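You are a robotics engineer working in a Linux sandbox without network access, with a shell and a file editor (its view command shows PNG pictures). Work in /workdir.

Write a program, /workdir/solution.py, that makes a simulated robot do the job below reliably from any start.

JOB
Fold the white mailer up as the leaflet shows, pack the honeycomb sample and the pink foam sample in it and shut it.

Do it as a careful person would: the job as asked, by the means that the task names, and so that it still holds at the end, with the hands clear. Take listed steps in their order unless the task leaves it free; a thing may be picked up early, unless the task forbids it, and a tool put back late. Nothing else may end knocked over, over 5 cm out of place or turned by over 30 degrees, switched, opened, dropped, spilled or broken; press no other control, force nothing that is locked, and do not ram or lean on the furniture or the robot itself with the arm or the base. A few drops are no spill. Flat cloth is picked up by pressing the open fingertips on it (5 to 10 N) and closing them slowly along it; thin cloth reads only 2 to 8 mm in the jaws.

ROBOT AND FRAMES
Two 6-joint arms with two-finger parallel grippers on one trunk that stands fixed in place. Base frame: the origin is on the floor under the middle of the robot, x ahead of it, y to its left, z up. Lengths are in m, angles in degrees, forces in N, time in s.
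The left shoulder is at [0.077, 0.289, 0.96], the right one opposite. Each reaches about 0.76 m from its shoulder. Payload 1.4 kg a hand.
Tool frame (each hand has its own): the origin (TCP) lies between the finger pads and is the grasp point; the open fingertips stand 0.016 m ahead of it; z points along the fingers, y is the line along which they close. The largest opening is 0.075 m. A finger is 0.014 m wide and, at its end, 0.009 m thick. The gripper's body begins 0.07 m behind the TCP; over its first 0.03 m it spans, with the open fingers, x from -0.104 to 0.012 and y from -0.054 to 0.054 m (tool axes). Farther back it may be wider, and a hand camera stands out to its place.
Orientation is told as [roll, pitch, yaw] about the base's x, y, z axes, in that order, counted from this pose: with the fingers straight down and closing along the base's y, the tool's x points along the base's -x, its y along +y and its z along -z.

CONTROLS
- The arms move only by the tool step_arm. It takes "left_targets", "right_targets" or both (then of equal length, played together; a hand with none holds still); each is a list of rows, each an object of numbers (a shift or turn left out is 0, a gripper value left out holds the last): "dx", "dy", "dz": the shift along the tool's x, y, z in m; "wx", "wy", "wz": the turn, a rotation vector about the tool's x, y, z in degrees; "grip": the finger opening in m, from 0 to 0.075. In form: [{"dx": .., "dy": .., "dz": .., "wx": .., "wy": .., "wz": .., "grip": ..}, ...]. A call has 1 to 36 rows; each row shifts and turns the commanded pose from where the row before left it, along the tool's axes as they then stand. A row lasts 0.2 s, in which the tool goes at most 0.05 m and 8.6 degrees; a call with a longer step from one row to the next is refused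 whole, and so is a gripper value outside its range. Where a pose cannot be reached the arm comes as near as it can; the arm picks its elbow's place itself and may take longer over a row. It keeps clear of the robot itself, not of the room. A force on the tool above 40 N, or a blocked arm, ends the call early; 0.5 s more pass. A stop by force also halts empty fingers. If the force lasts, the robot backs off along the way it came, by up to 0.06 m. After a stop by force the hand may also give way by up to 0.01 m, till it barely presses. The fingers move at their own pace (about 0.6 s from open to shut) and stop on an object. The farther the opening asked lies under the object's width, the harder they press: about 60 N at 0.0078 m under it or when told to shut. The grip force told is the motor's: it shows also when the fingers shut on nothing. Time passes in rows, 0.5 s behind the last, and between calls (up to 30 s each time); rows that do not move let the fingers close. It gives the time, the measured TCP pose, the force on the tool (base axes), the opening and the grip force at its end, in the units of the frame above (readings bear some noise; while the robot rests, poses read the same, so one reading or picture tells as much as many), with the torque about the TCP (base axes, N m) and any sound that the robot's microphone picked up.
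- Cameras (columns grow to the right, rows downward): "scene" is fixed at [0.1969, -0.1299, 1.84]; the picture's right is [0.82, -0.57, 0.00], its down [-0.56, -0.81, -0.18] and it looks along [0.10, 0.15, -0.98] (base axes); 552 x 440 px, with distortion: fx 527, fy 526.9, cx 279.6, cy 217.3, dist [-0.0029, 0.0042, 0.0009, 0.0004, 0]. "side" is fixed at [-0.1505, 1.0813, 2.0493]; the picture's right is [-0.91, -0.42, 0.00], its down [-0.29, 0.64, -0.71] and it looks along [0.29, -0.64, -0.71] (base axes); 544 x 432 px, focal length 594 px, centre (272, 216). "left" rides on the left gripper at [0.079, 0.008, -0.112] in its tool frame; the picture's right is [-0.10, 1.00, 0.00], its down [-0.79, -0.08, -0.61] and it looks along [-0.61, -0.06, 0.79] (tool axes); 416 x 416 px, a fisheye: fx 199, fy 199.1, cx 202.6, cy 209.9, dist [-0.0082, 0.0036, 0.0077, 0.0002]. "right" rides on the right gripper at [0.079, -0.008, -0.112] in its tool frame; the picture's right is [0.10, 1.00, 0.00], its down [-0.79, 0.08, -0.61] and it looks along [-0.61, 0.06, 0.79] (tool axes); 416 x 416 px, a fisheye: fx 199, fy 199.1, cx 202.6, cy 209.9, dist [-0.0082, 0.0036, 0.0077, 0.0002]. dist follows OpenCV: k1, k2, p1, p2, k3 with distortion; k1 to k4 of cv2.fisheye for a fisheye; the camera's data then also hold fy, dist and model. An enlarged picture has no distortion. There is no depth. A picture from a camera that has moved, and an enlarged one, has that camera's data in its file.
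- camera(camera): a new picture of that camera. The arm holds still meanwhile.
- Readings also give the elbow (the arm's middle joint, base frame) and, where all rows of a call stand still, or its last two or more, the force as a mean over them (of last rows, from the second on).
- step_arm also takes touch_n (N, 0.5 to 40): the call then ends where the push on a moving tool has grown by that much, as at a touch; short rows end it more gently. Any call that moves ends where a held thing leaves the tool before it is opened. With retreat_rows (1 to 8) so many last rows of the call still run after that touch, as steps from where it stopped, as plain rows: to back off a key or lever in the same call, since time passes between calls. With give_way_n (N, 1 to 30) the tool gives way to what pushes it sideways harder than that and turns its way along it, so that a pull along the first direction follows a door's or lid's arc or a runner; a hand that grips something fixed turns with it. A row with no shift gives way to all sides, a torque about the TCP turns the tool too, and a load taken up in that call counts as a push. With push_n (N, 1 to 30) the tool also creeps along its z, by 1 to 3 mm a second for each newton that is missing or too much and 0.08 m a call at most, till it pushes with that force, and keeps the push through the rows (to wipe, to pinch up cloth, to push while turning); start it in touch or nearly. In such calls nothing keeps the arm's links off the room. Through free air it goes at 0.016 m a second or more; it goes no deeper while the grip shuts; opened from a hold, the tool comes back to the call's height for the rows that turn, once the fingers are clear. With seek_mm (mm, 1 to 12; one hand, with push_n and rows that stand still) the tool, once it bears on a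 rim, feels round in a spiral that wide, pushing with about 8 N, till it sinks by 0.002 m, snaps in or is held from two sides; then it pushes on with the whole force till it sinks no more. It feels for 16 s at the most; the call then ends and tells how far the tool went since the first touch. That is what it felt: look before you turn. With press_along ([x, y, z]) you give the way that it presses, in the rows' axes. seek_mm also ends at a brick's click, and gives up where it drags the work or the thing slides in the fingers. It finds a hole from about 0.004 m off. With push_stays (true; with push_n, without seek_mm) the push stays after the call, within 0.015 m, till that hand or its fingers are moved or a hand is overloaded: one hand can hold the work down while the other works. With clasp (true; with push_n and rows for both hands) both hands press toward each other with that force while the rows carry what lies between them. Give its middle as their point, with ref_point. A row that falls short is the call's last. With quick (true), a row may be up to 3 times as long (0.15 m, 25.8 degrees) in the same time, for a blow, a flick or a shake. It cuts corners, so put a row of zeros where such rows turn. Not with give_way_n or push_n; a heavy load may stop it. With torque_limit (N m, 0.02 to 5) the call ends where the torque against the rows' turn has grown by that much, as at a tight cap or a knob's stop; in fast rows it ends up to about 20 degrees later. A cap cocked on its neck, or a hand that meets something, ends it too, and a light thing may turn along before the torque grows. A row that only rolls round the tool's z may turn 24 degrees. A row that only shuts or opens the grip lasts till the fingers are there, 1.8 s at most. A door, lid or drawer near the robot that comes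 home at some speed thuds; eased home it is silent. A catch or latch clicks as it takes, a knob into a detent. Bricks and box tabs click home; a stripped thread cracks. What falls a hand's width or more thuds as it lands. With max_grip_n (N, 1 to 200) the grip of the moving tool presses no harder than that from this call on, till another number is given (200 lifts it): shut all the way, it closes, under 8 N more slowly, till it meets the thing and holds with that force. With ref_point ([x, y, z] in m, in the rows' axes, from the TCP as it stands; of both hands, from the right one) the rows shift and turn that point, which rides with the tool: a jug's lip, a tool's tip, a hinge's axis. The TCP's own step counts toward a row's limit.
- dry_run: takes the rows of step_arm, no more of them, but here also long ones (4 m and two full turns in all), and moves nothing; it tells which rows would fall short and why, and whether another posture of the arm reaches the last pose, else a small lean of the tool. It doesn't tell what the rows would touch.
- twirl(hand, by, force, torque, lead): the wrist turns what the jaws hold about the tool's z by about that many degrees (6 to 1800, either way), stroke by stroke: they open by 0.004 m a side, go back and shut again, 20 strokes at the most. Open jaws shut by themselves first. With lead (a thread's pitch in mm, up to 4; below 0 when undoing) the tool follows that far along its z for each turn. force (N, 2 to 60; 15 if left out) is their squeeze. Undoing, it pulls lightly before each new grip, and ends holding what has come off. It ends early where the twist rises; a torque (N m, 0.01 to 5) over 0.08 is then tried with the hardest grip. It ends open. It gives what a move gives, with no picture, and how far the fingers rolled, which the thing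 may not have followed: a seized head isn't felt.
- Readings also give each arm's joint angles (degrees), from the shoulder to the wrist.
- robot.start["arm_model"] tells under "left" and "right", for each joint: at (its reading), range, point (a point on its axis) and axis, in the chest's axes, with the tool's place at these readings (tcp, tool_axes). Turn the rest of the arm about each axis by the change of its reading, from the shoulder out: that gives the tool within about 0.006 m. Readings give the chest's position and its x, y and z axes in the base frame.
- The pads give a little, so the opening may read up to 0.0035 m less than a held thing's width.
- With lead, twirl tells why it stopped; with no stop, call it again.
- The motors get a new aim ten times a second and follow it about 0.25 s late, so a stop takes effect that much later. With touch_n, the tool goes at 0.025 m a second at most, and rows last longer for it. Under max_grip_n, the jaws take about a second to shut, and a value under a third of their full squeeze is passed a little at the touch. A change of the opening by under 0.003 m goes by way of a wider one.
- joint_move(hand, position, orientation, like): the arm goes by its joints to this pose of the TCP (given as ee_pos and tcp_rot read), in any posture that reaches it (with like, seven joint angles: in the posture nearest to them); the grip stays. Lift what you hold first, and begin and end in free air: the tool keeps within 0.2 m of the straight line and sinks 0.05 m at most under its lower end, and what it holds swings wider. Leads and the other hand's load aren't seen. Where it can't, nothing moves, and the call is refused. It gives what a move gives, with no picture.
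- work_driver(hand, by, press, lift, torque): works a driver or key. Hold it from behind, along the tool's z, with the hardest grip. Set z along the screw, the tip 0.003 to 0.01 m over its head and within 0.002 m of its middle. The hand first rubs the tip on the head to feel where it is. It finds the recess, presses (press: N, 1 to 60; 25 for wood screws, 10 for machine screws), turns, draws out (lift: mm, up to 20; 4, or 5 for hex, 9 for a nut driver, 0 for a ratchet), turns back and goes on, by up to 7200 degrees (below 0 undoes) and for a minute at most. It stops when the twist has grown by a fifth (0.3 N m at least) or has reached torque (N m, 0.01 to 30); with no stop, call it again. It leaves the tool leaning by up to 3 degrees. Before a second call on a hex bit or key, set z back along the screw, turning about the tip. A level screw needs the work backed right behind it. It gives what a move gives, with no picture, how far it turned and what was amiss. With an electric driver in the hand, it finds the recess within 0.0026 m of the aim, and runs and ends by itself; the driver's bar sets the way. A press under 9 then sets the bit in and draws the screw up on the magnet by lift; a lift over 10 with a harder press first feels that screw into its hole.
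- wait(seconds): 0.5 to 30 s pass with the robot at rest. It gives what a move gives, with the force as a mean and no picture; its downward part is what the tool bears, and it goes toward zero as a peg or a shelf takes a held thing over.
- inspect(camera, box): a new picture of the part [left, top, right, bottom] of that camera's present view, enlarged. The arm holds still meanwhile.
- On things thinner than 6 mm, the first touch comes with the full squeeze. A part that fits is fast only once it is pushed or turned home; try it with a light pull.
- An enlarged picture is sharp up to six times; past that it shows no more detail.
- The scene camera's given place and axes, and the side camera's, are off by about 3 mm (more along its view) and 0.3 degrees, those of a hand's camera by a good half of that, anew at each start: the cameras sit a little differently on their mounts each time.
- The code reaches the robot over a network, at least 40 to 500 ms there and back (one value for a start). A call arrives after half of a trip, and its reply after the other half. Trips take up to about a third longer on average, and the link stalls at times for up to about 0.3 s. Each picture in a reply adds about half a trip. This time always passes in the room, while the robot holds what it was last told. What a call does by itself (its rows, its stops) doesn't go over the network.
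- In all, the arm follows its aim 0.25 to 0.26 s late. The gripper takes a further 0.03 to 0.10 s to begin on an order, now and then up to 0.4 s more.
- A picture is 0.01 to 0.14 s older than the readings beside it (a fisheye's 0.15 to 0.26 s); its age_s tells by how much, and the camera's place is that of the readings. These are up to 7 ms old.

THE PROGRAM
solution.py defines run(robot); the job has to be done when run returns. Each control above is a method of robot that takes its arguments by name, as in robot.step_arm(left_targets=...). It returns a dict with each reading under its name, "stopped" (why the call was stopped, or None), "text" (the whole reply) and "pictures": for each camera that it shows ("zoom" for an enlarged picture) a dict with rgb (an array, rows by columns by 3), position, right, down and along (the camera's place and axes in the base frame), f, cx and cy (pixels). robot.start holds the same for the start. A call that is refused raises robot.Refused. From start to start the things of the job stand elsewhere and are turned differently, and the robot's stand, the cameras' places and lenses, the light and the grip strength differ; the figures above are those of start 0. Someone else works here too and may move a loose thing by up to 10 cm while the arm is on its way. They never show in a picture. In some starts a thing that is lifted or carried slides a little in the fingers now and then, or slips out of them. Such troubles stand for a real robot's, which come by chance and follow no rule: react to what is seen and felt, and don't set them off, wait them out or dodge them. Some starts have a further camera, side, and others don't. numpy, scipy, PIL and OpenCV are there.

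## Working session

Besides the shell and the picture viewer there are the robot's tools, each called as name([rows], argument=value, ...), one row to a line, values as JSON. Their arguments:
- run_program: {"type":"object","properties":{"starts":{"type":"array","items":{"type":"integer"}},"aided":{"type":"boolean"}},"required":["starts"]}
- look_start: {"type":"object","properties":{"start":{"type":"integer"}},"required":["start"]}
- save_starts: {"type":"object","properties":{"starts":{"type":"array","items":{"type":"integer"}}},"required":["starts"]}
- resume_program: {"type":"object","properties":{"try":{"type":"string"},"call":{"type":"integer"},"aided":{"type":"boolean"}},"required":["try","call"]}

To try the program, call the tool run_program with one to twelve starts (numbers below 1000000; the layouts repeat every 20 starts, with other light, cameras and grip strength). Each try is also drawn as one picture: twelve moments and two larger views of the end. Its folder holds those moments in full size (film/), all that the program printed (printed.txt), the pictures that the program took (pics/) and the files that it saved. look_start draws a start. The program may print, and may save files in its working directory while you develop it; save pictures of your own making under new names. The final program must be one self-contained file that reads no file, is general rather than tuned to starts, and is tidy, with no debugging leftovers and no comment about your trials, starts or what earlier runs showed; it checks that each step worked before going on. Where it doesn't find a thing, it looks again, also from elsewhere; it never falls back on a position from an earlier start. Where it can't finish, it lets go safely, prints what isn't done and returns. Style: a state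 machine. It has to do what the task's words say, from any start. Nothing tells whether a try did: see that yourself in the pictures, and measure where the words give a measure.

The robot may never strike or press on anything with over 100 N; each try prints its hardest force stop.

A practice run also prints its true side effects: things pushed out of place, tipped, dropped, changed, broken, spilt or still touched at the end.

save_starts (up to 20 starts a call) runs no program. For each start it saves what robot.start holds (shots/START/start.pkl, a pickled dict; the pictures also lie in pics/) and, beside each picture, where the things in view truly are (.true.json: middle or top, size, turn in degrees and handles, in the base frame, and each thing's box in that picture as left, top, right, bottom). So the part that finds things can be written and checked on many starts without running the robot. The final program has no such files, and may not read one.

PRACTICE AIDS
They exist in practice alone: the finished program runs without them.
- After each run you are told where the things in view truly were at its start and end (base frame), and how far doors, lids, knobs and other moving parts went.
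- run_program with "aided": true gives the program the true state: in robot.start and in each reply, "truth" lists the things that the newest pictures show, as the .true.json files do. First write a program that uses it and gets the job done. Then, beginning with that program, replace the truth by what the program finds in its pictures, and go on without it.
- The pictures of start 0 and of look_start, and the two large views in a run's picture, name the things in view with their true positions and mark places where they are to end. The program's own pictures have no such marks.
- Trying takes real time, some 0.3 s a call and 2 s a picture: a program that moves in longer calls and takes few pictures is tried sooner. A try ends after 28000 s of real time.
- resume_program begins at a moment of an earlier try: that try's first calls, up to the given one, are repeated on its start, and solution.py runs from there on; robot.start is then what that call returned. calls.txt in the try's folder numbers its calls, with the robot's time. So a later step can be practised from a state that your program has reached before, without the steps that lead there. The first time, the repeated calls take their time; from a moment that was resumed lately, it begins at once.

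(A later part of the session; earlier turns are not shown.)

```bash
cd /workdir; for r in 10 14 19 5 7; do echo "-- $r"; W=150 ./lg 063_start$r "pack honeycomb" fold_tuck | grep -E "carry|search|!|=====" | sed -E 's/ (fr|ba|li|tu|LW|RW)=[0-9-]+//g' | cut -c1-110 | awk '/carry/{printf "%s ", $0; c++; if(c%2==0) printf "\n"; next}{if(c%2==1)printf "\n"; c=0; print}' | sed 's/ carry//g; s/ r[0-9] f0//g' | head -$([ $r = 10 ] && echo 40 || echo 0); W=150 ./lg 063_start$r "pack honeycomb" fold_tuck | grep -E "search|!" | cut -c1-100; done
```

```text
-- 10
===== 373 pack honeycomb t=834
   search [0.45, -0.174, 14.444] 0.53 hone [ 0.4  1.  -0.9] 0.749 0
   search [0.451, -0.173, 13.889] 0.55 hone [-0.2 -0.2 -0.3] 0.749 0
396 r[278 40 113] e[0 -1 -2] g75.2/0 | [0. 0.] 0.0 400 r[277 40 48] e[0 -1 -2] g75.2/0 | [0. 0.] 0.0 
   search [0.45, -0.174, 13.889] 0.57 hone [ 0.5  1.2 -0.3] 0.749 0
405 r[278 39 28] e[-1 -1 -2] g75.2/0 | [0. 0.] 0.0 411 r[277 41 5] e[-1 0 0] g75.2/0 | [0. 0.] 0.0 
416 r[278 39 39] e[-1 -1 -1] g53.2/12 | [0. 0.] 0.0 420 r[180 -35 100] e[0 0 1] g53.2/12 | [0. 0.] 0.0 
424 r[-1 -9 96] e[-1 1 0] g53.2/12 | [0. 0.1] 0.0 428 r[-3 1 25] e[-3 -3 14] g53.2/13 | [-1.3 1.2] -0.0 
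435 r[1 -7 97] e[1 2 1] g63.4/0 | [-2. 0.2] -0.4 
   search [0.386, 0.106, -85.519] 0.55 hone [  0.1   0.1 180.1] 0.752 0
===== 447 pack foam t=942
   search [0.303, -0.122, 0.0] 0.68 pink [-1.5  1.9 -0.4] 0.748 0
   search [0.303, -0.119, -0.556] 0.6 pink [-1.  -0.4  0.1] 0.748 0
451 r[216 -99 114] e[0 1 -1] g74.8/0 | [0. 0.] 0.0 455 r[215 -100 51] e[-1 0 1] g74.8/0 | [0. 0.] 0.0 
   search [0.3, -0.121, -2.0] 0.7 pink [1.8 1.2 1.6] 0.748 0
460 r[214 -103 31] e[-1 0 1] g74.8/0 | [0. 0.] 0.0 464 r[214 -103 6] e[-1 1 1] g74.8/0 | [0. 0.] 0.0 
470 r[215 -101 40] e[0 2 0] g53.4/14 | [0. 0.] 0.0 474 r[181 -34 100] e[1 2 0] g53.4/15 | [0. 0.] 0.0 
478 r[-1 -9 96] e[-1 0 0] g53.4/15 | [-0. 0.1] -0.1 482 r[-1 1 27] e[-1 -4 -1] g53.4/15 | [0. 0.1] -0.0 
488 r[0 -8 96] e[0 2 0] g63.5/0 | [-0.5 -2.2] 0.6 
   search [0.384, 0.106, -83.187] 0.62 hone [ -0.1   1.1 180.7] 0.752 0
===== 500 fold_tuck t=1010
   search [0.45, -0.174, 14.444] 0.53 hone [ 0.4  1.  -0.9] 0.749 0
   search [0.451, -0.173, 13.889] 0.55 hone [-0.2 -0.2 -0.3] 0.749 0
   search [0.45, -0.174, 13.889] 0.57 hone [ 0.5  1.2 -0.3] 0.749 0
   search [0.386, 0.106, -85.519] 0.55 hone [  0.1   0.1 180.1] 0.752 0
   search [0.303, -0.122, 0.0] 0.68 pink [-1.5  1.9 -0.4] 0.748 0
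   search [0.303, -0.119, -0.556] 0.6 pink [-1.  -0.4  0.1] 0.748 0
   search [0.3, -0.121, -2.0] 0.7 pink [1.8 1.2 1.6] 0.748 0
   search [0.384, 0.106, -83.187] 0.62 hone [ -0.1   1.1 180.7] 0.752 0
-- 14
   search [0.439, -0.248, 66.667] 0.33 hone [1.8 0.2 9.6] 0.749 0
   search [0.555, -0.257, 43.889] 0.33 pink [-1.2 -1.5  1.4] 0.748 0
   search [0.441, -0.247, 76.111] 0.51 hone [ 0.2 -0.9  0.1] 0.749 0
   search [0.556, -0.257, 45.556] 0.29 pink [-1.8 -0.9 -0.3] 0.748 0
   search [0.44, -0.251, 76.111] 0.61 hone [0.8 3.7 0.1] 0.749 0
   search [0.385, 0.103, -84.083] 0.57 hone [ -1.    7.8 179.3] 0.752 0
   search [0.551, -0.256, 33.333] 0.34 pink [ 2.7 -2.6 11.9] 0.748 0
   search [0.555, -0.257, 44.444] 0.68 pink [-1.2 -0.9  0.8] 0.748 0
   search [0.551, -0.264, 45.778] 0.59 pink [ 2.8  5.8 -0.5] 0.748 0
   search [0.385, 0.102, -84.547] 0.5 hone [ -1.8   9.3 179.8] 0.752 0
-- 19
   search [0.407, -0.15, 71.667] 0.51 hone [ 1.   1.3 -0.7] 0.749 0
   search [0.411, -0.154, 72.222] 0.36 hone [-2.9  5.2 -1.2] 0.749 0
   search [0.407, -0.151, 71.667] 0.56 hone [ 0.3  2.  -0.7] 0.749 0
   search [0.385, 0.107, -82.843] 0.55 hone [ -0.2   0.2 179.8] 0.752 0
   search [0.594, -0.092, 35.0] 0.5 pink [-0.2  1.8  2. ] 0.748 0
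   search [0.593, -0.092, 36.667] 0.73 pink [0.4 2.3 0.3] 0.748 0
   search [0.592, -0.094, 36.0] 0.59 pink [1.7 3.7 1. ] 0.748 0
   search [0.384, 0.096, -84.577] 0.49 pink [ -1.2   8.7 179.6] 0.769 0
-- 5
   search [0.322, -0.183, 28.333] 0.61 hone [0.7 0.1 1.8] 0.749 0
   search [0.321, -0.187, 28.333] 0.48 hone [1.8 4.  1.8] 0.749 0
   search [0.324, -0.183, 29.667] 0.56 hone [-2.   0.8  0.4] 0.749 0
   search [0.39, 0.07, -82.178] 0.69 hone [  0.8  -0.3 180.3] 0.752 0
   search [0.484, -0.197, 89.444] 0.52 pink [ 1.7  3.7 -0.4] 0.748 0
   search [0.486, -0.197, -87.222] 0.64 pink [ -0.5   3.1 176.3] 0.748 0
   search [0.487, -0.2, -90.556] 0.66 pink [ -1.2   6.4 179.6] 0.748 0
   search [0.392, 0.1, -83.601] 0.54 pink [  0.2   8.5 178.7] 0.769 0
-- 7
   search [0.298, -0.184, -41.667] 0.64 hone [1.2 1.5 0.7] 0.749 0
   search [0.297, -0.181, -41.111] 0.58 hone [ 1.7 -2.4  0.1] 0.749 0
   search [0.3, -0.183, -41.0] 0.64 hone [-0.8  0.2  0. ] 0.749 0
   search [0.384, 0.101, -84.738] 0.63 hone [1.5 0.4 0.7] 0.752 0
   search [0.458, -0.136, -21.111] 0.57 pink [  3.    2.4 176.1] 0.748 0
   search [0.461, -0.132, -24.444] 0.55 pink [  0.7  -1.  179.5] 0.748 0
   search [0.458, -0.134, -24.444] 0.68 pink [  3.6   0.4 179.5] 0.748 0
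   search [0.382, 0.104, -84.738] 0.5 pink [ 1.1  3.9 -0.3] 0.769 0
```

```bash
cd /workdir && wc -l src/*.py && cat src/a_base.py
```

```text
  184 src/a_base.py
  278 src/b_see.py
  306 src/c_arm.py
   85 src/d_eyes.py
  670 src/e_job.py
  118 src/z_dev.py
 1641 total
"""Folds the white mailer, packs the two samples into it and shuts it.

The mailer is modelled as hinged panels. Its place and folds are measured by fitting the model's edges to the
pictures, and the same fit, on the flat blank, calibrates the arms and cameras. The job is a state machine in which
each state does one step of the leaflet, measures the result and names the state that follows.

The mailer's frame is in mm: u runs to the right, v toward the lid, z up from the table. The base frame is in m.
"""
from collections import Counter, namedtuple

import cv2
import numpy as np
from numpy import interp
from scipy.optimize import least_squares
from scipy.spatial.transform import Rotation

TABLE = 0.74
UP = np.array([0.0, 0.0, 1.0])
FINGERS_DOWN = np.diag([-1.0, 1.0, -1.0])
HANDS = ('left', 'right')
SIDE = {'left': -1, 'right': 1}
OTHER = {'left': 'right', 'right': 'left'}


# ---------------------------------------------------------------- geometry

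def sind(angle):
    return np.sin(np.radians(angle))


def cosd(angle):
    return np.cos(np.radians(angle))


def norm(v):
    return np.linalg.norm(v, axis=-1)


def unit(v):
    return np.asarray(v, float) / (norm(v)[..., None] + 1e-12)


def rot(vector):
    """Rotation matrix of a rotation vector in radians."""
    return cv2.Rodrigues(np.array(vector, float))[0]


def turn(x=0, y=0, z=0):
    """Rotation matrix of a rotation vector in degrees."""
    return rot(np.radians([x, y, z]))


def rotvec(R):
    return Rotation.from_matrix(R).as_rotvec()


def square_up(columns):
    """The rotation matrix nearest to three rounded axes."""
    u, _, vt = np.linalg.svd(np.array(columns).T)
    return u @ vt


def lean(spin=0, to_u=0, to_v=0):
    """Tool axes in the mailer's frame: fingers down and closing along u, spun, then pointed toward u and v."""
    return turn(to_v, -to_u) @ turn(z=90 + spin) @ FINGERS_DOWN


class Way(namedtuple('Way', 'p R grip load')):
    """A waypoint: place of the fingertips, tool axes, opening in mm (None keeps it), force and moment to exert."""

    def moved(self, shift):
        return self._replace(p=self.p + shift)

    def raised(self, mm):
        return self.moved(UP * mm / 1000)

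    def backed(self, mm):
        return self.moved(-self.R[:, 2] * mm / 1000)

    def opened(self, mm):
        return self._replace(grip=mm)

    def pushing(self, force):
        return self._replace(load=np.r_[force, 0, 0, 0])

    def pressing(self, newtons):
        return self.pushing(-newtons * UP)


def way(p, R, grip=None):
    return Way(np.array(p, float), R, grip, np.zeros(6))


# ---------------------------------------------------------------- the mailer

HALF_CARD = 1.4
Panel = namedtuple('Panel', 'parent pivot axis outline')


def mirrored(outline, u=1, v=1):
    return [(u * a, v * b) for a, b in outline]


def oblong(u0, u1, v0, v1):
    return [(u0, v0), (u1, v0), (u1, v1), (u0, v1)]


def make_panels():
    """The panels as they lie in the flat blank. The base's own fold is its tilt about the back crease."""
    ear = [(95, 54.8), (139, 54.8), (143, 59), (143, 93), (118, 107.3), (95, 109)]
    wing = [(87.2, 114), (96, 115), (104, 118), (113, 124), (122, 133), (130, 145), (137.3, 156.5),
            (137.3, 187.3), (87.2, 204.5)]
    tuck = [(82.8, 209.9), (82.8, 243), (81.5, 251), (76.5, 258), (69, 263), (61, 264.5)]
    panels = {
        'base': Panel(None, (0, 51.5), (-1, 0), oblong(-98.4, 98.4, -51.5, 51.5)),
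        'front': Panel('base', (0, -51.5), (-1, 0), oblong(-95, 95, -110.7, -51.5)),
        'back': Panel('base', (0, 51.5), (1, 0), oblong(-95, 95, 51.5, 110.4)),
        'lid': Panel('back', (0, 110.4), (1, 0), oblong(-87.2, 87.2, 110.4, 209.9)),
        'tuck': Panel('lid', (0, 209.9), (1, 0), tuck + mirrored(tuck, -1)[::-1]),
    }
    for hand, s in SIDE.items():
        for name, parent, u, outline in (
                ('front_ear', 'front', 95, mirrored(ear, 1, -1)),
                ('back_ear', 'back', 95, ear),
                ('outer', 'base', 98.4, oblong(98.4, 157.2, -53.2, 53.2)),
                ('top', f'{hand}_outer', 157.2, oblong(157.2, 164, -49, 49)),
                ('inner', f'{hand}_top', 164, [(164, -49), (222, -46), (222, 46), (164, 49)]),
                ('wing', 'lid', 87.2, wing)):
            panels[f'{hand}_{name}'] = Panel(parent, (s * u, 0), (0, -s), mirrored(outline, s))
    return panels


PANELS = make_panels()


def panel_frame(name, folds):
    """Rotation and shift that take a panel's points from the flat blank into the mailer's frame."""
    if name is None:
        return np.eye(3), UP * HALF_CARD
    panel = PANELS[name]
    R, t = panel_frame(panel.parent, folds)
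    fold = turn(*np.multiply(panel.axis, folds.get(name, 0)))
    pivot = np.array([*panel.pivot, 0])
    return R @ fold, t + R @ (pivot - fold @ pivot)


def on(name, folds, u, v, z=0):
    """Where a point of a panel is under these folds; z counts from the card's middle toward its inner face."""
    R, t = panel_frame(name, folds)
    return R @ [u, v, z] + t


def inward(name, folds):
    """The direction in which a panel moves as it is folded."""
    return panel_frame(name, folds)[0][:, 2]


class Frame:
    """A place on the table (x, y, yaw), with mm as its unit."""

    def __init__(self, pose):
        self.place(pose)

    def place(self, pose):
        self.pose = np.array(pose, float)
        self.origin = np.array([pose[0], pose[1], TABLE])
        self.R = turn(z=pose[2])

    def point(self, p):
        return self.origin + np.asarray(p, float) @ self.R.T / 1000

    def local(self, p):
        return (p - self.origin) @ self.R * 1000

    def way(self, p, R, grip=None, force=(0, 0, 0), moment=(0, 0, 0)):
        return Way(self.point(p), self.R @ R, grip, np.r_[self.R @ force, self.R @ moment])


class Mailer(Frame):
    def __init__(self, pose, folds=None):
        super().__init__(pose)
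        self.folds = dict.fromkeys(PANELS, 0.0) | (folds or {})
```

```bash
cd /workdir && cat src/b_see.py
```

```text
# ---------------------------------------------------------------- seeing

TINTS = {'card': (0, 0), 'table': (0.21, 0.10), 'honeycomb': (-0.34, 0.49), 'foam': (-0.25, -0.09)}  # log G/R, G/B
SAMPLE_HALF = np.array([50, 27])
SAMPLE_HEIGHT = {'honeycomb': 18, 'foam': 17}


def picture_pose(picture):
    return np.array(picture['position']), square_up([picture[axis] for axis in ('right', 'down', 'along')])


def ramp(x, low, high):
    return np.clip((x - low) / (high - low), 0, 1)


class View:
    """A picture sorted by colour, its camera's pose, and the doubt in that pose (m, radians)."""

    def __init__(self, picture, lens, axes, doubt):
        self.picture, self.lens, self.axes, self.doubt = picture, lens, axes, np.repeat(doubt, 3)
        red, green, blue = cv2.split(cv2.GaussianBlur(picture['rgb'].astype(np.float32), (0, 0), 0.6) + 1)
        tint = np.log(np.dstack([green / red, green / blue]))
        table = (tint.sum(2) > 0.2) & (np.abs(tint[..., 0] - tint[..., 1] - 0.1) < 0.35) & (green > 45)
        table = cv2.erode(table.astype(np.uint8), np.ones((5, 5))) > 0
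        cast, level = (np.median(tint[table], 0) - TINTS['table'], np.median(green[table])) if table.any() else (0, 120)
        tint = tint - cast * ramp(green, 256, 240)[..., None]
        self.red, self.light = red, green / level
        self.brown = cv2.GaussianBlur((tint[..., 1] - tint[..., 0]) * ramp(self.light, 0.2, 0.4), (0, 0), 0.8)
        self.maps = {name: (ramp(norm(tint - colour), 0.1 + 0.3 * norm(colour), 0.05 + 0.2 * norm(colour))
                            * ramp(self.light, 0.3, 0.45)).astype(np.float32) for name, colour in TINTS.items()}
        self.maps['card'] = (ramp(norm(tint), 0.17, 0.1) * ramp(self.light, 0.65, 0.9)).astype(np.float32)
        self.solid = (ramp(norm(tint), 0.2, 0.12) * ramp(self.light, 0.4, 0.55)
                      * interp(self.light, [0.6, 1.2], [2, 1])).astype(np.float32)

    def project(self, points):
        c, q = self.picture, (points - self.lens) @ self.axes
        if c.get('model') == 'fisheye':
            off_axis = norm(q[..., :2]) + 1e-9
            angle = np.arctan2(off_axis, q[..., 2])
            xy = q[..., :2] * (angle * np.polyval([*c['dist'][::-1], 1], angle ** 2) / off_axis)[..., None]
        else:
            xy = q[..., :2] / np.maximum(q[..., 2:], 1e-3)
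        return xy * [c['f'], c.get('fy', c['f'])] + [c['cx'], c['cy']]

    @staticmethod
    def read(image, pixels):
        if not pixels.size:
            return np.zeros(pixels.shape[:-1])
        rows = pixels.astype(np.float32).reshape(-1, *pixels.shape[-2:])
        return cv2.remap(image, rows, None, cv2.INTER_LINEAR).reshape(pixels.shape[:-1])


def rim_of(outline, spacing=6):
    """Points along a convex outline, and the outward normal at each."""
    corners = np.array([(*corner, 0) for corner in outline], float)
    points, normals = [], []
    for a, b in zip(corners, np.roll(corners, -1, 0)):
        count, out = int(norm(b - a) / spacing), unit(np.cross(b - a, UP))
        points += [a + (b - a) * (k + 0.5) / count for k in range(count)]
        normals += [out * np.sign(out @ (a - corners.mean(0)))] * count
    return np.array(points), np.array(normals)


def lineage(name):
    return [name] + lineage(PANELS[name].parent) if name else []


def inside(rim, normals, spots):
    """Whether each spot lies within a convex rim."""
    sides = np.r_[True, norm(np.diff(normals, axis=0)) > 1e-6]
    return (spots @ normals[sides].T <= (rim * normals).sum(1)[sides]).all(1)


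RIMS = [rim_of(panel.outline) for panel in PANELS.values()]
OWNER = np.concatenate([[i] * len(points) for i, (points, _) in enumerate(RIMS)])
HANGS_ON = np.array([[fold in lineage(name) for fold in PANELS] for name in PANELS])
CUT = ~np.any([inside(*rim, np.vstack([points + normals / 2 for points, normals in RIMS])) for rim in RIMS], 0)


class Shape:
    """The mailer's panels and their rims in the base frame."""

    def __init__(self, mailer):
        self.origin = mailer.origin
        self.frames = [(mailer.R @ R, mailer.point(t)) for R, t in (panel_frame(name, mailer.folds) for name in PANELS)]
        self.points = np.vstack([points @ R.T / 1000 + t for (points, _), (R, t) in zip(RIMS, self.frames)])
        self.outward = np.vstack([normals @ R.T for (_, normals), (R, _) in zip(RIMS, self.frames)])
        self.faces = np.array([R[:, 2] for R, _ in self.frames])[OWNER]

    def motions(self):
        """How each rim point moves with x, y, yaw and each fold."""
        axes = np.array([R @ [*panel.axis, 0] for panel, (R, _) in zip(PANELS.values(), self.frames)])
        pivots = np.array([R @ [*panel.pivot, 0] / 1000 + t for panel, (R, t) in zip(PANELS.values(), self.frames)])
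        hinges = np.cross(axes, self.points[:, None] - pivots) * HANGS_ON[OWNER][..., None]
        shifts = np.broadcast_to(np.eye(3)[:2], (len(OWNER), 2, 3))
        spin = np.cross(UP, self.points - self.origin)[:, None]
        return np.hstack([shifts, np.radians(spin), np.radians(hinges)])

    def cast(self, lens, points):
        """For the rays from the lens through these points: how far beyond each point (m) the first panel is hit."""
        first = np.full(len(points), np.inf)
        for rim, (R, t) in zip(RIMS, self.frames):
            eye, rays = (lens - t) @ R, (points - lens) @ R
            share = -eye[2] / (rays[:, 2] + 1e-12)
            hit = (share > 0) & (share < first) & inside(*rim, 1000 * (eye + rays * share[:, None]))
            first[hit] = share[hit]
        return (first - 1) * norm(points - lens)


class Edges:
    """The rim points that a view should show, as steps from card to table or as the brown of a cut edge."""

    def __init__(self, view, shape, among=slice(None)):
        index = np.arange(len(OWNER))[among]
        index = index[shape.cast(view.lens, shape.points[index]) > -0.004]
        points, outward, faces = shape.points[index], shape.outward[index], shape.faces[index]
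        sight, along = view.lens - points, np.cross(faces, outward)
        pixel = norm(sight) / view.picture['f']
        facing, flat = (outward * unit(sight)).sum(1), (faces * unit(sight)).sum(1)
        across = unit(np.cross(along, sight))
        margin = across * (3 * pixel * np.sign((across * outward).sum(1)))[:, None]
        points = points + faces * (HALF_CARD / 1000 * np.sign(flat) * (facing < 0))[:, None]
        brown = CUT[index] & (facing > 0.35) & (points[:, 2] > TABLE + 0.01)
        step = (np.abs(flat) > 0.15) & np.isinf(shape.cast(view.lens, points + margin))
        step &= ~brown | (facing * 2 * HALF_CARD / 1000 < 1.5 * pixel)
        pick = np.r_[np.flatnonzero(step), np.flatnonzero(brown)]
        self.view, self.index, self.points, self.brown = view, index[pick], points[pick], np.arange(len(pick)) >= step.sum()
        self.width = (2.5 + facing * HALF_CARD / 1000 / pixel)[pick, None]
        self.pixels = view.project(self.points)
        self.normals = unit((view.project(self.points + 0.001 * along[pick]) - self.pixels)[:, ::-1] * [1, -1])
        self.normals *= np.sign(((view.project(self.points + margin[pick]) - self.pixels) * self.normals).sum(1))[:, None]

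    def slopes(self):
        """How many pixels each point goes outward for a metre's shift along x, y and z."""
        shifted = self.view.project(self.points[:, None] + np.eye(3) * 1e-4)
        return ((shifted - self.pixels[:, None]) * self.normals[:, None]).sum(2) / 1e-4

    def strength(self, steps):
        """How much the picture looks like the edge at these pixel offsets from each point."""
        view = self.view

        def read(image, shift):
            return view.read(image, self.pixels[:, None] + (steps + shift)[..., None] * self.normals[:, None])
        drop = (read(view.red, -0.75) - read(view.red, 0.75)) / 20
        drop *= read(view.solid, -2.5) * read(view.maps['table'], 2.5)
        ridge = read(view.brown, 0) - np.maximum(read(view.brown, -self.width), read(view.brown, self.width))
        return np.maximum(np.where(self.brown[:, None], ridge / 0.1, drop), 0)

    def match(self, spread):
        """Offset of the likeliest edge from each point, and the trust in it."""
        steps = np.arange(-1, 1.01, 1 / 40) * (2 + 2.5 * spread)[:, None]
        strength = self.strength(steps)
        best = np.argmax(strength * np.exp(-0.5 * (steps / (1 + 2 * spread[:, None])) ** 2), 1)[:, None]
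        peak = strength ** 3 * (np.abs(steps - np.take_along_axis(steps, best, 1)) < 2)
        return (peak * steps).sum(1) / (peak.sum(1) + 1e-9), ramp(np.take_along_axis(strength, best, 1)[:, 0], 0.2, 0.6)

    def support(self):
        """For each point, up to 1 if its edge is there and down to -1 if the table shows in place of the card."""
        found = ramp(self.strength(np.arange(-2, 2.1, 0.5)[None]).max(1), 0.2, 0.6)
        around = self.pixels[:, None] + np.array([-3, -1.5, 0, 1.5, 3])[:, None] * self.normals[:, None]
        return 1.15 * found - 0.15 - 0.85 * self.view.read(self.view.maps['table'], around).min(1)


def fit(views, mailer, doubt, rounds=9):
    """Moves the mailer's place and folds, and the cameras, till the model's rims lie on the edges in the views.
    Returns the doubt that is left, and the number of rim points that each view confirms."""
    doubt = np.r_[doubt, np.concatenate([view.doubt for view in views])]
    own = len(doubt) - 6 * len(views)
    moved, spread = np.zeros(len(doubt)), np.eye(len(doubt))
    for _ in range(rounds):
        shape, rows, offsets, trusts, noises = Shape(mailer), [], [], [], []
        motions = shape.motions()
        for i, view in enumerate(views):
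            edges = Edges(view, shape)
            row, slopes = np.zeros((len(edges.index), len(doubt))), edges.slopes()
            row[:, :own] = np.einsum('nkj,nj->nk', motions[edges.index], slopes)
            row[:, own + 6 * i:own + 6 * i + 6] = np.hstack([-slopes, np.cross(slopes, edges.points - view.lens)])
            row *= doubt
            reach = np.minimum(np.sqrt(((row @ spread) * row).sum(1)), 14)
            offset, trust = edges.match(reach)
            rows.append(row), offsets.append(offset), trusts.append(trust), noises.append(0.5 + reach / 2)
        J, offset, trust, noise = map(np.concatenate, (rows, offsets, trusts, noises))
        step = np.zeros(len(doubt))
        for power in (1, 1, 1, 2, 2, 2):
            weight = trust / (1 + ((offset - J @ step) / noise) ** 2) ** power / noise ** 2
            left = np.linalg.inv(J.T * weight @ J / 3 + np.eye(len(doubt)))
            step = left @ (J.T @ (weight * offset) / 3 - moved)
        moved, spread = moved + step, 0.35 * spread + 0.65 * left
        change = step * doubt
        mailer.place(mailer.pose + change[:3])
        for name, angle in zip(PANELS, change[3:own]):
            mailer.folds[name] += angle
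        for view, nudge in zip(views, change[own:].reshape(-1, 6)):
            view.lens, view.axes = view.lens + nudge[:3], rot(nudge[3:]) @ view.axes
    agree = np.split(trust * (np.abs(offset - J @ step) < 1), np.cumsum([len(row) for row in rows])[:-1])
    return (np.sqrt(np.diag(left)) * doubt)[:own], [part.sum() for part in agree]


def search(probes, centre, spans, steps):
    """The place (x, y, yaw) near the centre at which the probes agree best with the pictures, and how well.
    A probe is a view, a map of it, points in mm and the weight of the map at each point."""
    spans, steps = np.array(spans, float), np.array(steps, float)
    while True:
        xs, ys, yaws = (c + np.arange(-(span // step), span // step + 1) * step
                        for c, span, step in zip(centre, spans, steps))
        origins = np.array([(x, y, TABLE) for x in xs for y in ys])
        scores = np.array([sum(view.read(image, view.project(origins[:, None] + points @ turn(z=yaw).T / 1000)) @ weights
                               for view, image, points, weights in probes) for yaw in yaws])
        k, i = np.unravel_index(scores.argmax(), scores.shape)
        centre = np.array([*origins[i, :2], yaws[k]])
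        if steps[0] < 0.001:
            return centre, scores[k, i]
        spans, steps = steps * 1.01, steps / 3


def mailer_probes(views, mailer):
    """Card lies just inside the mailer's outline as each view sees it, and the table just outside."""
    shape, probes = Shape(mailer), []
    for view in views:
        edges = Edges(view, shape)
        index = edges.index[~edges.brown][::3]
        points = np.vstack([shape.points[index] + shape.outward[index] * mm / 1000 for mm in (-14, -4, 4, 14)])
        weights = np.repeat([1, 1, -1, -1], len(index)) / (len(points) + 1) / len(views)
        probes.append((view, view.maps['card'] - view.maps['table'], mailer.local(points), weights))
    return probes


def edges_of(views, mailer, names=PANELS):
    shape, among = Shape(mailer), np.isin(OWNER, [list(PANELS).index(name) for name in names])
    return [Edges(view, shape, among) for view in views]


def scan(views, mailer, name, unsure):
    """Tries a fold at all its angles, and takes the best if the views clearly favour it over the present one.
    Edges that the other panels account for do not count."""
    shares = {name: 0.55, name.replace('inner', 'top'): 0.45} if name.endswith('inner') else {name: 1}
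    moving = [panel for panel in PANELS if name in lineage(panel)]
    loose = set(unsure) & set(moving) - {name}
    names = [panel for panel in moving if not loose & set(lineage(panel))]
    present = sum(mailer.folds[fold] for fold in shares)
    taken = [edges.pixels[edges.support() > 0.5] for edges in edges_of(views, mailer, set(PANELS) - set(moving))]

    def score(angle):
        trial = Mailer(mailer.pose, mailer.folds | {fold: angle * share for fold, share in shares.items()})
        total = -interp(abs(angle - present), [0, 25], [0, 5])
        for edges, pixels in zip(edges_of(views, trial, names), taken):
            total += np.minimum(edges.support(), norm(edges.pixels[:, None] - pixels).min(1, initial=9) > 4).sum()
        return total
    most = 60 if name == 'base' else 181 if len(shares) > 1 else 125
    best = max(np.r_[present, 0:most:3 * len(shares)], key=score)
    if best != present:
        mailer.folds.update({fold: best * share for fold, share in shares.items()})


def track(views, mailer, unsure, reach):
    """Finds the mailer within a reach (m) of its last place, and then its folds. Returns the mean support."""
    spans, steps = np.array([1, 1, 300]) * reach, np.array([1, 1, 400]) * reach / 6
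    mailer.place(search(mailer_probes(views, mailer), mailer.pose, spans, steps)[0])
    poses = [(view.lens, view.axes) for view in views]
    for _ in range(2):
        for name in PANELS:
            if name in unsure and not name.endswith('top'):
                scan(views, mailer, name, unsure)
        for view, pose in zip(views, poses):
            view.lens, view.axes = pose
        fit(views, mailer, np.r_[0.004, 0.004, 1.5, [5 if name in unsure else 3 * (name != 'base') for name in PANELS]])
    return np.concatenate([edges.support() for edges in edges_of(views, mailer)]).mean()


def sample_probes(views, name, floor):
    """A sample's colour lies just inside its outline, and not just outside."""
    rim, outward = rim_of(oblong(-SAMPLE_HALF[0], SAMPLE_HALF[0], -SAMPLE_HALF[1], SAMPLE_HALF[1]), 17)
    layers = [(-10, 1), (-2, 1), (-2, 0), (2, 0), (2, 1), (10, 1)]
    points = np.vstack([rim + outward * mm + UP * (floor + SAMPLE_HEIGHT[name] * top) for mm, top in layers])
    weights = np.repeat([-np.sign(mm) for mm, _ in layers], len(rim)) / len(points) / len(views)
    return [(view, view.maps[name] - np.maximum(view.maps['table'], view.maps['card']), points, weights)
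            for view in views]
```

```bash
cd /workdir && cat src/c_arm.py src/d_eyes.py
```

```text
# ---------------------------------------------------------------- the arms

JOINTS = [0, 1, 3, 4, 5, 6]                             # the readings list a fixed joint too
TIP = np.array([0, 0, 0.016])                           # fingertips in the tool frame
STIFFNESS = np.array([80, 80, 80, 10, 10, 10.0])        # N m per radian of lag behind the command
PLAY = np.radians([0.37, 0.18, 0.05, 0.46, 0.7, 0.6])   # friction, as lag
PLAY_PER_NM = np.radians([0, 0.135, 0.19, 0.35, 0.6, 0])
DROOP = np.radians([0, 0, 0.3, 0, 0.12, 0])
FLEX_PER_NM = np.radians([0, 0.045, 0, 0.4, 0.38, 0])   # give between a motor and its link
SLACK_LOADED = np.radians([0, 0.06, 0, 0.11, 0.11, 0.03])
SLACK_MOVING = np.radians([0.13, 0.06, 0, 0.04, 0.07, 0.06])
MARGINS = np.radians([[3, 3, 23, 3, 3, 3], [-3] * 6])   # kept from the joints' lower and upper ends
HAND_TIPS = np.array([(79, 0, -128), (-85, 35, -105), (-85, -35, -105), (-45, 0, -200)]) / 1000   # camera, body, wrist
TRUNK_CORNER = 0.169, 0.845                             # x and z within which the hands may not be sent
BRISK = dict(step=30, swing=8)


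class Trouble(Exception):
    """A step cannot go on as planned."""


def read_pose(reply, hand):
    R = Rotation.from_euler('xyz', reply[hand + '_tcp_rot'], degrees=True).as_matrix() @ FINGERS_DOWN
    return np.array(reply[hand + '_ee_pos']), R


class Arm:
    """Kinematics of one arm, with its calibration and a model of its soft, sticking joints."""

    def __init__(self, start, hand):
        self.hand = hand
        model = start['arm_model'][hand]
        chest, origin = np.array(start['chest axes']).T, np.array(start['chest position'])
        self.zero = np.radians(model['at'])[JOINTS]
        self.limits = np.radians(model['range'])[JOINTS].T
        self.points = np.array(model['point'])[JOINTS] @ chest.T + origin
        self.axes = unit(np.array(model['axis'])[JOINTS] @ chest.T)
        self.tcp = chest @ model['tcp'] + origin, chest @ square_up(model['tool_axes'])
        p, R = read_pose(start, hand)
        lens, view = picture_pose(start['pictures'][hand])
        self.mount = R.T @ (lens - p), R.T @ view
        self.errors = np.zeros(18)      # joint zeros, camera mount (shift, turn), arm's foot (shift, turn)
        self.heading = np.zeros(6)      # the way each joint moved last
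        self.trim = np.zeros(6)
        self.read(start)
        self.restart()

    def read(self, reply):
        self.angles = reply[self.hand + '_joint angles']
        self.q = self.reading(*read_pose(reply, self.hand))
        self.opening = reply[self.hand + '_grip_width'] * 1000

    def reading(self, p, R):
        return self.inverse(p, R, np.radians(self.angles)[JOINTS], self.limits)[0] - SLACK_MOVING * self.heading

    def restart(self):
        """Takes the present posture as the one wanted, with no load."""
        self.wanted, self.reversal, self.sent = self.q.copy(), self.q.copy(), self.q.copy()
        self.heading, self.load, self.grip = np.zeros(6), np.zeros(6), None
        self.command = self.chain(self.q)[:2]

    def chain(self, q):
        """TCP pose by the readings, and the joints' points and axes."""
        R, t = np.eye(3), np.zeros(3)
        points, axes = np.zeros((6, 3)), np.zeros((6, 3))
        for j in range(6):
            points[j], axes[j] = R @ self.points[j] + t, R @ self.axes[j]
            R = R @ rot(self.axes[j] * (q[j] - self.zero[j]))
            t = points[j] - R @ self.points[j]
        return R @ self.tcp[0] + t, R @ self.tcp[1], points, axes

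    def jacobian(self, q):
        p, R, points, axes = self.chain(q)
        return np.hstack([np.cross(axes, p + R @ TIP - points), axes]).T

    def inverse(self, p, R, q, limits):
        """Readings for a TCP pose, and the miss. At a joint's limit the tool leans, so that the tips keep their place."""
        low, high = limits
        q = np.clip(q, low, high)
        for _ in range(30):
            at, axes_now, points, axes = self.chain(q)
            tip = at + axes_now @ TIP
            miss = np.r_[p + R @ TIP - tip, 0.05 * rotvec(R @ axes_now.T)]
            J = np.hstack([np.cross(axes, tip - points), 0.05 * axes]).T
            for _ in range(2):
                step = np.linalg.solve(J.T @ J + 1e-6 * np.eye(6), J.T @ miss)
                J[:, ((q <= low) & (step < 0)) | ((q >= high) & (step > 0))] = 0
            if np.abs(step).max() < 1e-4:
                break
            q = np.clip(q + step * min(1, 0.3 / np.abs(step).max()), low, high)
        return q, norm(miss)

    def weight(self, q):
        """The torque of the links' weight at each joint."""
        p, R, points, axes = self.chain(q)
        torque = np.zeros(6)
        for last, mass, centre in ((1, 1.0, points[2]), (2, 0.6, (points[2] + points[3]) / 2), (3, 0.5, points[4]),
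                                   (5, 0.8, p + R @ [-0.035, 0, -0.11])):
            arms = (centre - points)[:last + 1]
            torque[:last + 1] += 9.81 * mass * (axes[:last + 1, 1] * arms[:, 0] - axes[:last + 1, 0] * arms[:, 1])
        return torque

    def bend(self, q):
        torque = self.weight(q)
        return FLEX_PER_NM * torque + SLACK_LOADED * np.tanh(torque / 0.03)

    def true_tcp(self, bent, errors):
        p, R = self.chain(bent + errors[:6])[:2]
        foot = rot(errors[15:])
        return self.points[0] + errors[12:15] + foot @ (p - self.points[0]), foot @ R

    def tip(self, q=None):
        """True place of the fingertips and the tool's axes."""
        q = self.q if q is None else q
        p, R = self.true_tcp(q + self.bend(q), self.errors)
        return p + R @ TIP, R

    def lens(self, bent, errors):
        """True place and axes of the hand's camera."""
        p, R = self.true_tcp(bent, errors)
        return p + R @ (self.mount[0] + errors[6:9]), R @ rot(errors[9:12]) @ self.mount[1]

    def posture_in(self, picture):
        lens, view = picture_pose(picture)
        R = view @ self.mount[1].T
        q = self.reading(lens - R @ self.mount[0], R)
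        return q + self.bend(q)

    def solve(self, p, R, seed=None):
        """Readings at which the fingertips are truly at this pose, and by how much they would miss it."""
        seed = self.wanted if seed is None else seed
        foot = rot(self.errors[15:])
        tcp = self.points[0] + foot.T @ (p - R @ TIP - self.errors[12:15] - self.points[0])
        q, miss = self.inverse(tcp, foot.T @ R, seed + self.errors[:6], self.limits + MARGINS + self.errors[:6])
        return q - self.errors[:6] - self.bend(q), miss

    def reaches(self, ways):
        """Whether these waypoints can be reached in turn, clear of the trunk."""
        q = self.wanted
        for target in ways:
            q, miss = self.solve(target.p, target.R, q)
            off_trunk = ((target.p + HAND_TIPS @ target.R.T)[:, ::2] - TRUNK_CORNER).max(1).min()
            if miss > 1e-3 or off_trunk < 0.03:
                return False
        return True

    def bearing(self, p):
        """Direction in degrees and distance from the arm's foot to a point."""
        x, y = (p - self.points[0])[:2]
        return np.degrees(np.arctan2(y, x)), np.hypot(x, y)

    def aim(self, q, load):
        """The pose to command so that the joints come to q while the fingertips exert this load."""
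        moved = q - self.reversal
        going = (moved * self.heading > 0) | (np.abs(moved) > 0.001)
        self.heading[going], self.reversal[going] = np.sign(moved[going]), q[going]
        self.wanted, self.load = q, load
        torque = self.jacobian(q).T @ load
        play = PLAY + PLAY_PER_NM * np.abs(torque - self.weight(q))
        lead = play * self.heading - DROOP + self.trim + torque / STIFFNESS
        self.sent = np.clip(q + lead, self.limits[0] + 0.01, self.limits[1] - 0.01)
        return self.chain(self.sent)[:2]

    def force_for(self, shift):
        """The force at the fingertips that bends the joints by this shift."""
        J = self.jacobian(self.q)[:3]
        return np.linalg.solve(J / STIFFNESS @ J.T + 0.001 * np.eye(3), shift)


class Rig:
    """Moves both arms along waypoints."""

    def __init__(self, robot):
        self.robot = robot
        self.arms = {hand: Arm(robot.start, hand) for hand in HANDS}
        self.clicks = 0

    def call(self, control, **arguments):
        try:
            reply = getattr(self.robot, control)(**arguments)
        except self.robot.Refused as refusal:
            raise Trouble(f'{control} was refused: {refusal}') from refusal
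        if 'left_ee_pos' in reply:
            for arm in self.arms.values():
                arm.read(reply)
        self.clicks += 'click' in reply['text']
        return reply

    def wait(self, seconds):
        self.call('wait', seconds=seconds)

    def grip(self, hand, mm, newtons=200):
        self.call('step_arm', max_grip_n=newtons, **{hand + '_targets': [{'grip': mm / 1000}] + [{}] * 5})
        self.arms[hand].grip = mm

    def resend(self):
        """Sets the commanded poses outright; rows count from them, and a stop resets them."""
        for hand, arm in self.arms.items():
            p, R = arm.command
            angles = Rotation.from_matrix(R @ FINGERS_DOWN).as_euler('xyz', degrees=True)
            self.call('joint_move', hand=hand, position=p.tolist(), orientation=angles.tolist(), like=list(arm.angles))
            arm.grip = None

    def restart(self):
        for arm in self.arms.values():
            arm.restart()
        self.resend()

    def rows_to(self, hand, pose, grip, count):
        arm = self.arms[hand]
        (p0, R0), (p, R) = arm.command, pose
        twist = rotvec(R0.T @ R) / count
        rows = [dict(zip(('dx', 'dy', 'dz', 'wx', 'wy', 'wz'),
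                         np.r_[(R0 @ rot(twist * i)).T @ (p - p0) / count, np.degrees(twist)].tolist()))
                for i in range(count)]
        if grip is not None and grip != arm.grip:
            rows[0]['grip'], arm.grip = float(grip) / 1000, grip
        arm.command = pose
        return rows

    def rows_needed(self, hand, pose):
        p0, R0 = self.arms[hand].command
        return max(1, int(np.ceil(max(norm(pose[0] - p0) / 0.048, norm(rotvec(R0.T @ pose[1])) / 0.146))))

    def send(self, plan, rest):
        """Plays a list of {hand: (commanded pose, grip)}. Card that yields in the jaws counts as lost and ends a
        call; the move then goes on from there."""
        done = stops = 0
        while done < len(plan):
            rows, source = {hand: [] for hand in plan[0]}, []
            while done < len(plan):
                count = max(self.rows_needed(hand, pose) for hand, (pose, _) in plan[done].items())
                if source and len(source) + count + rest > 36:
                    break
                for hand, (pose, grip) in plan[done].items():
                    rows[hand] += self.rows_to(hand, pose, grip, count)
                source += [done] * count
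                done += 1
            still = [{}] * (rest if done == len(plan) else 0)
            reply = self.call('step_arm', **{hand + '_targets': rows[hand] + still for hand in rows})
            if reply['stopped']:
                stops += 1
                if 'held' not in reply['stopped'] or stops > 4:
                    raise Trouble(reply['stopped'])
                row = next(int(word) for word in reply['stopped'].split() if word.isdigit())
                done = source[min(row, len(source)) - 1]
                for hand, (pose, _) in plan[max(done - 1, 0)].items():
                    self.arms[hand].command = pose
                self.resend()
            elif 'out of reach' in reply['text']:
                raise Trouble('a pose was out of reach')

    def move_both(self, paths, step=20, swing=5, rest=2):
        """Moves the hands together, at most step mm and swing degrees a row, and rests some rows at the end."""
        plan = []
        for i in range(max(map(len, paths.values()))):
            legs, count = {}, 1
            for hand, path in paths.items():
                arm, end = self.arms[hand], path[min(i, len(path) - 1)]
                p, R = arm.tip(arm.wanted)
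                twist = rotvec(R.T @ end.R)
                legs[hand] = p, R, arm.load, twist, end
                count = max(count, norm(end.p - p) * 1000 / step, np.degrees(norm(twist)) / swing,
                            norm((end.load - arm.load)[:3]) / 3)
            for k in np.linspace(0, 1, int(np.ceil(count - 0.01)) + 1)[1:]:
                plan.append({})
                for hand, (p, R, load, twist, end) in legs.items():
                    arm = self.arms[hand]
                    q, miss = arm.solve(p + (end.p - p) * k, R @ rot(twist * k))
                    if miss > 0.02:
                        raise Trouble('a pose is out of reach')
                    plan[-1][hand] = arm.aim(q, load + (end.load - load) * k), end.grip
        self.send(plan, rest)

    def move(self, hand, *path, **pace):
        self.move_both({hand: path}, **pace)

    def settle(self, hand, within=1.5):
        """Works off what friction has left of a move through free air."""
        arm = self.arms[hand]
        for _ in range(2):
            if norm(arm.tip()[0] - arm.tip(arm.wanted)[0]) * 1000 < within:
                break
            miss = arm.wanted - arm.q
            short = (np.abs(miss) > 0.002) & (miss * arm.heading > 0)
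            past = (np.abs(miss) > 0.002) & ~short
            arm.trim[short] += miss[short]
            arm.heading[past], arm.trim[past] = np.sign(miss[past]), 0
            self.send([{hand: (arm.aim(arm.wanted, arm.load), None)}], 2)
        arm.trim[:] = 0

    def follow(self, hand, way_at, stations, most, within, step=5):
        """Pushes along a path against a springy load, adding force (up to most) wherever the fingers lag."""
        arm, extra = self.arms[hand], np.zeros(3)
        for station in stations:
            for _ in range(4):
                target = way_at(station)
                force = target.load[:3] + extra
                force *= min(1, most / (norm(force) + 1e-9))
                self.move(hand, target.pushing(force), step=step)
                miss = target.p - arm.tip()[0]
                extra = force - target.load[:3] + 0.6 * arm.force_for(miss)
                if norm(miss) * 1000 < within:
                    break


# ---------------------------------------------------------------- the cameras

ERROR_SIZES = np.array([0.03] * 6 + [0.002] * 3 + [0.003] * 3 + [0.002] * 3 + [0.004] * 3)
FIXED = np.zeros(3 + len(PANELS))


class Eyes:
    """Takes pictures, and calibrates arms and cameras on the flat blank."""

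    def __init__(self, rig):
        self.rig = rig
        self.scene = rig.robot.start['pictures']['scene']
        self.scene_shift, self.scene_turn = np.zeros(3), np.eye(3)
        self.rounds = []

    def hand(self, hand):
        arm = self.rig.arms[hand]
        picture = self.rig.call('camera', camera=hand)['pictures'][hand]
        doubt = (0.008, 0.07) if not self.rounds else (0.001 + 0.0005 * norm(arm.load[:3]), 0.006)
        return View(picture, *arm.lens(arm.posture_in(picture), arm.errors), doubt)

    def overhead(self, centre=None, radius=0.26):
        """The scene camera's whole picture, or an enlarged part round a point."""
        if centre is None:
            picture = self.rig.call('camera', camera='scene')['pictures']['scene']
        else:
            whole = View(self.scene, *picture_pose(self.scene), (0, 0))
            half = radius / norm(centre - whole.lens) * self.scene['f']
            corners = np.clip(whole.project(centre) + [[-half], [half]], 0, self.scene['rgb'].shape[1::-1])
            picture = self.rig.call('inspect', camera='scene', box=corners.ravel().astype(int).tolist())['pictures']['zoom']
        lens, axes = picture_pose(picture)
        doubt = (0.004, 0.006) if not self.rounds else (0.001, 0.0005)
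        return View(picture, lens + self.scene_shift, self.scene_turn @ axes, doubt)

    def sight(self, hand, blank):
        """The arm's posture and its camera's pose in the blank's frame, or None if the blank is not seen well."""
        view = self.hand(hand)
        view.doubt = np.repeat((0.008, 0.03 if self.rounds else 0.07), 3)
        _, (points,) = fit([view], blank, FIXED, rounds=11)
        if points < 80:
            return None
        return hand, self.rig.arms[hand].posture_in(view.picture), blank.local(view.lens), blank.R.T @ view.axes

    def calibrate(self, blank, sightings):
        """Fits the arms' errors and the blank's place to these and earlier sightings. Returns whether they agree."""
        rounds, arms = self.rounds + [(blank.pose, sightings)], self.rig.arms

        def unpack(x):
            errors = x[:36].reshape(2, 18) * ERROR_SIZES
            errors[:, 16] += 0.02 * x[36]       # the trunk leans under both arms alike
            places = [Frame(pose + shift * [0.01, 0.01, 1]) for (pose, _), shift in zip(rounds, x[37:].reshape(-1, 3))]
            return dict(zip(HANDS, errors)), places

        def misses(x):
            errors, places = unpack(x)
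            rows = [x]
            for place, (_, seen) in zip(places, rounds):
                for hand, posture, lens, axes in seen:
                    p, R = arms[hand].lens(posture, errors[hand])
                    twist = rotvec(place.R @ axes @ R.T)
                    lever = R @ arms[hand].mount[1].T @ (TIP - arms[hand].mount[0])
                    rows += [(place.point(lens) - p + np.cross(twist, lever)) / 0.0005, twist / 0.002]
            return np.concatenate(rows)

        result = least_squares(misses, np.zeros(37 + 3 * len(rounds)), loss='soft_l1', f_scale=2, ftol=1e-4)
        if np.percentile(np.abs(result.fun[len(result.x):]), 90) > 4:
            return False
        errors, places = unpack(result.x)
        for hand, arm in arms.items():
            arm.errors = errors[hand]
        blank.place(places[-1].pose)
        self.rounds = rounds
        return True

    def align_scene(self, blank):
        view = self.overhead(blank.point((0, 70, 0)))
        view.doubt = np.repeat((0.004, 0.008), 3)
        _, (points,) = fit([view], blank, FIXED)
        if points > 60:
            lens, axes = picture_pose(view.picture)
            self.scene_shift, self.scene_turn = view.lens - lens, view.axes @ axes.T

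    def measure(self, box, unsure):
        raise NotImplementedError
```

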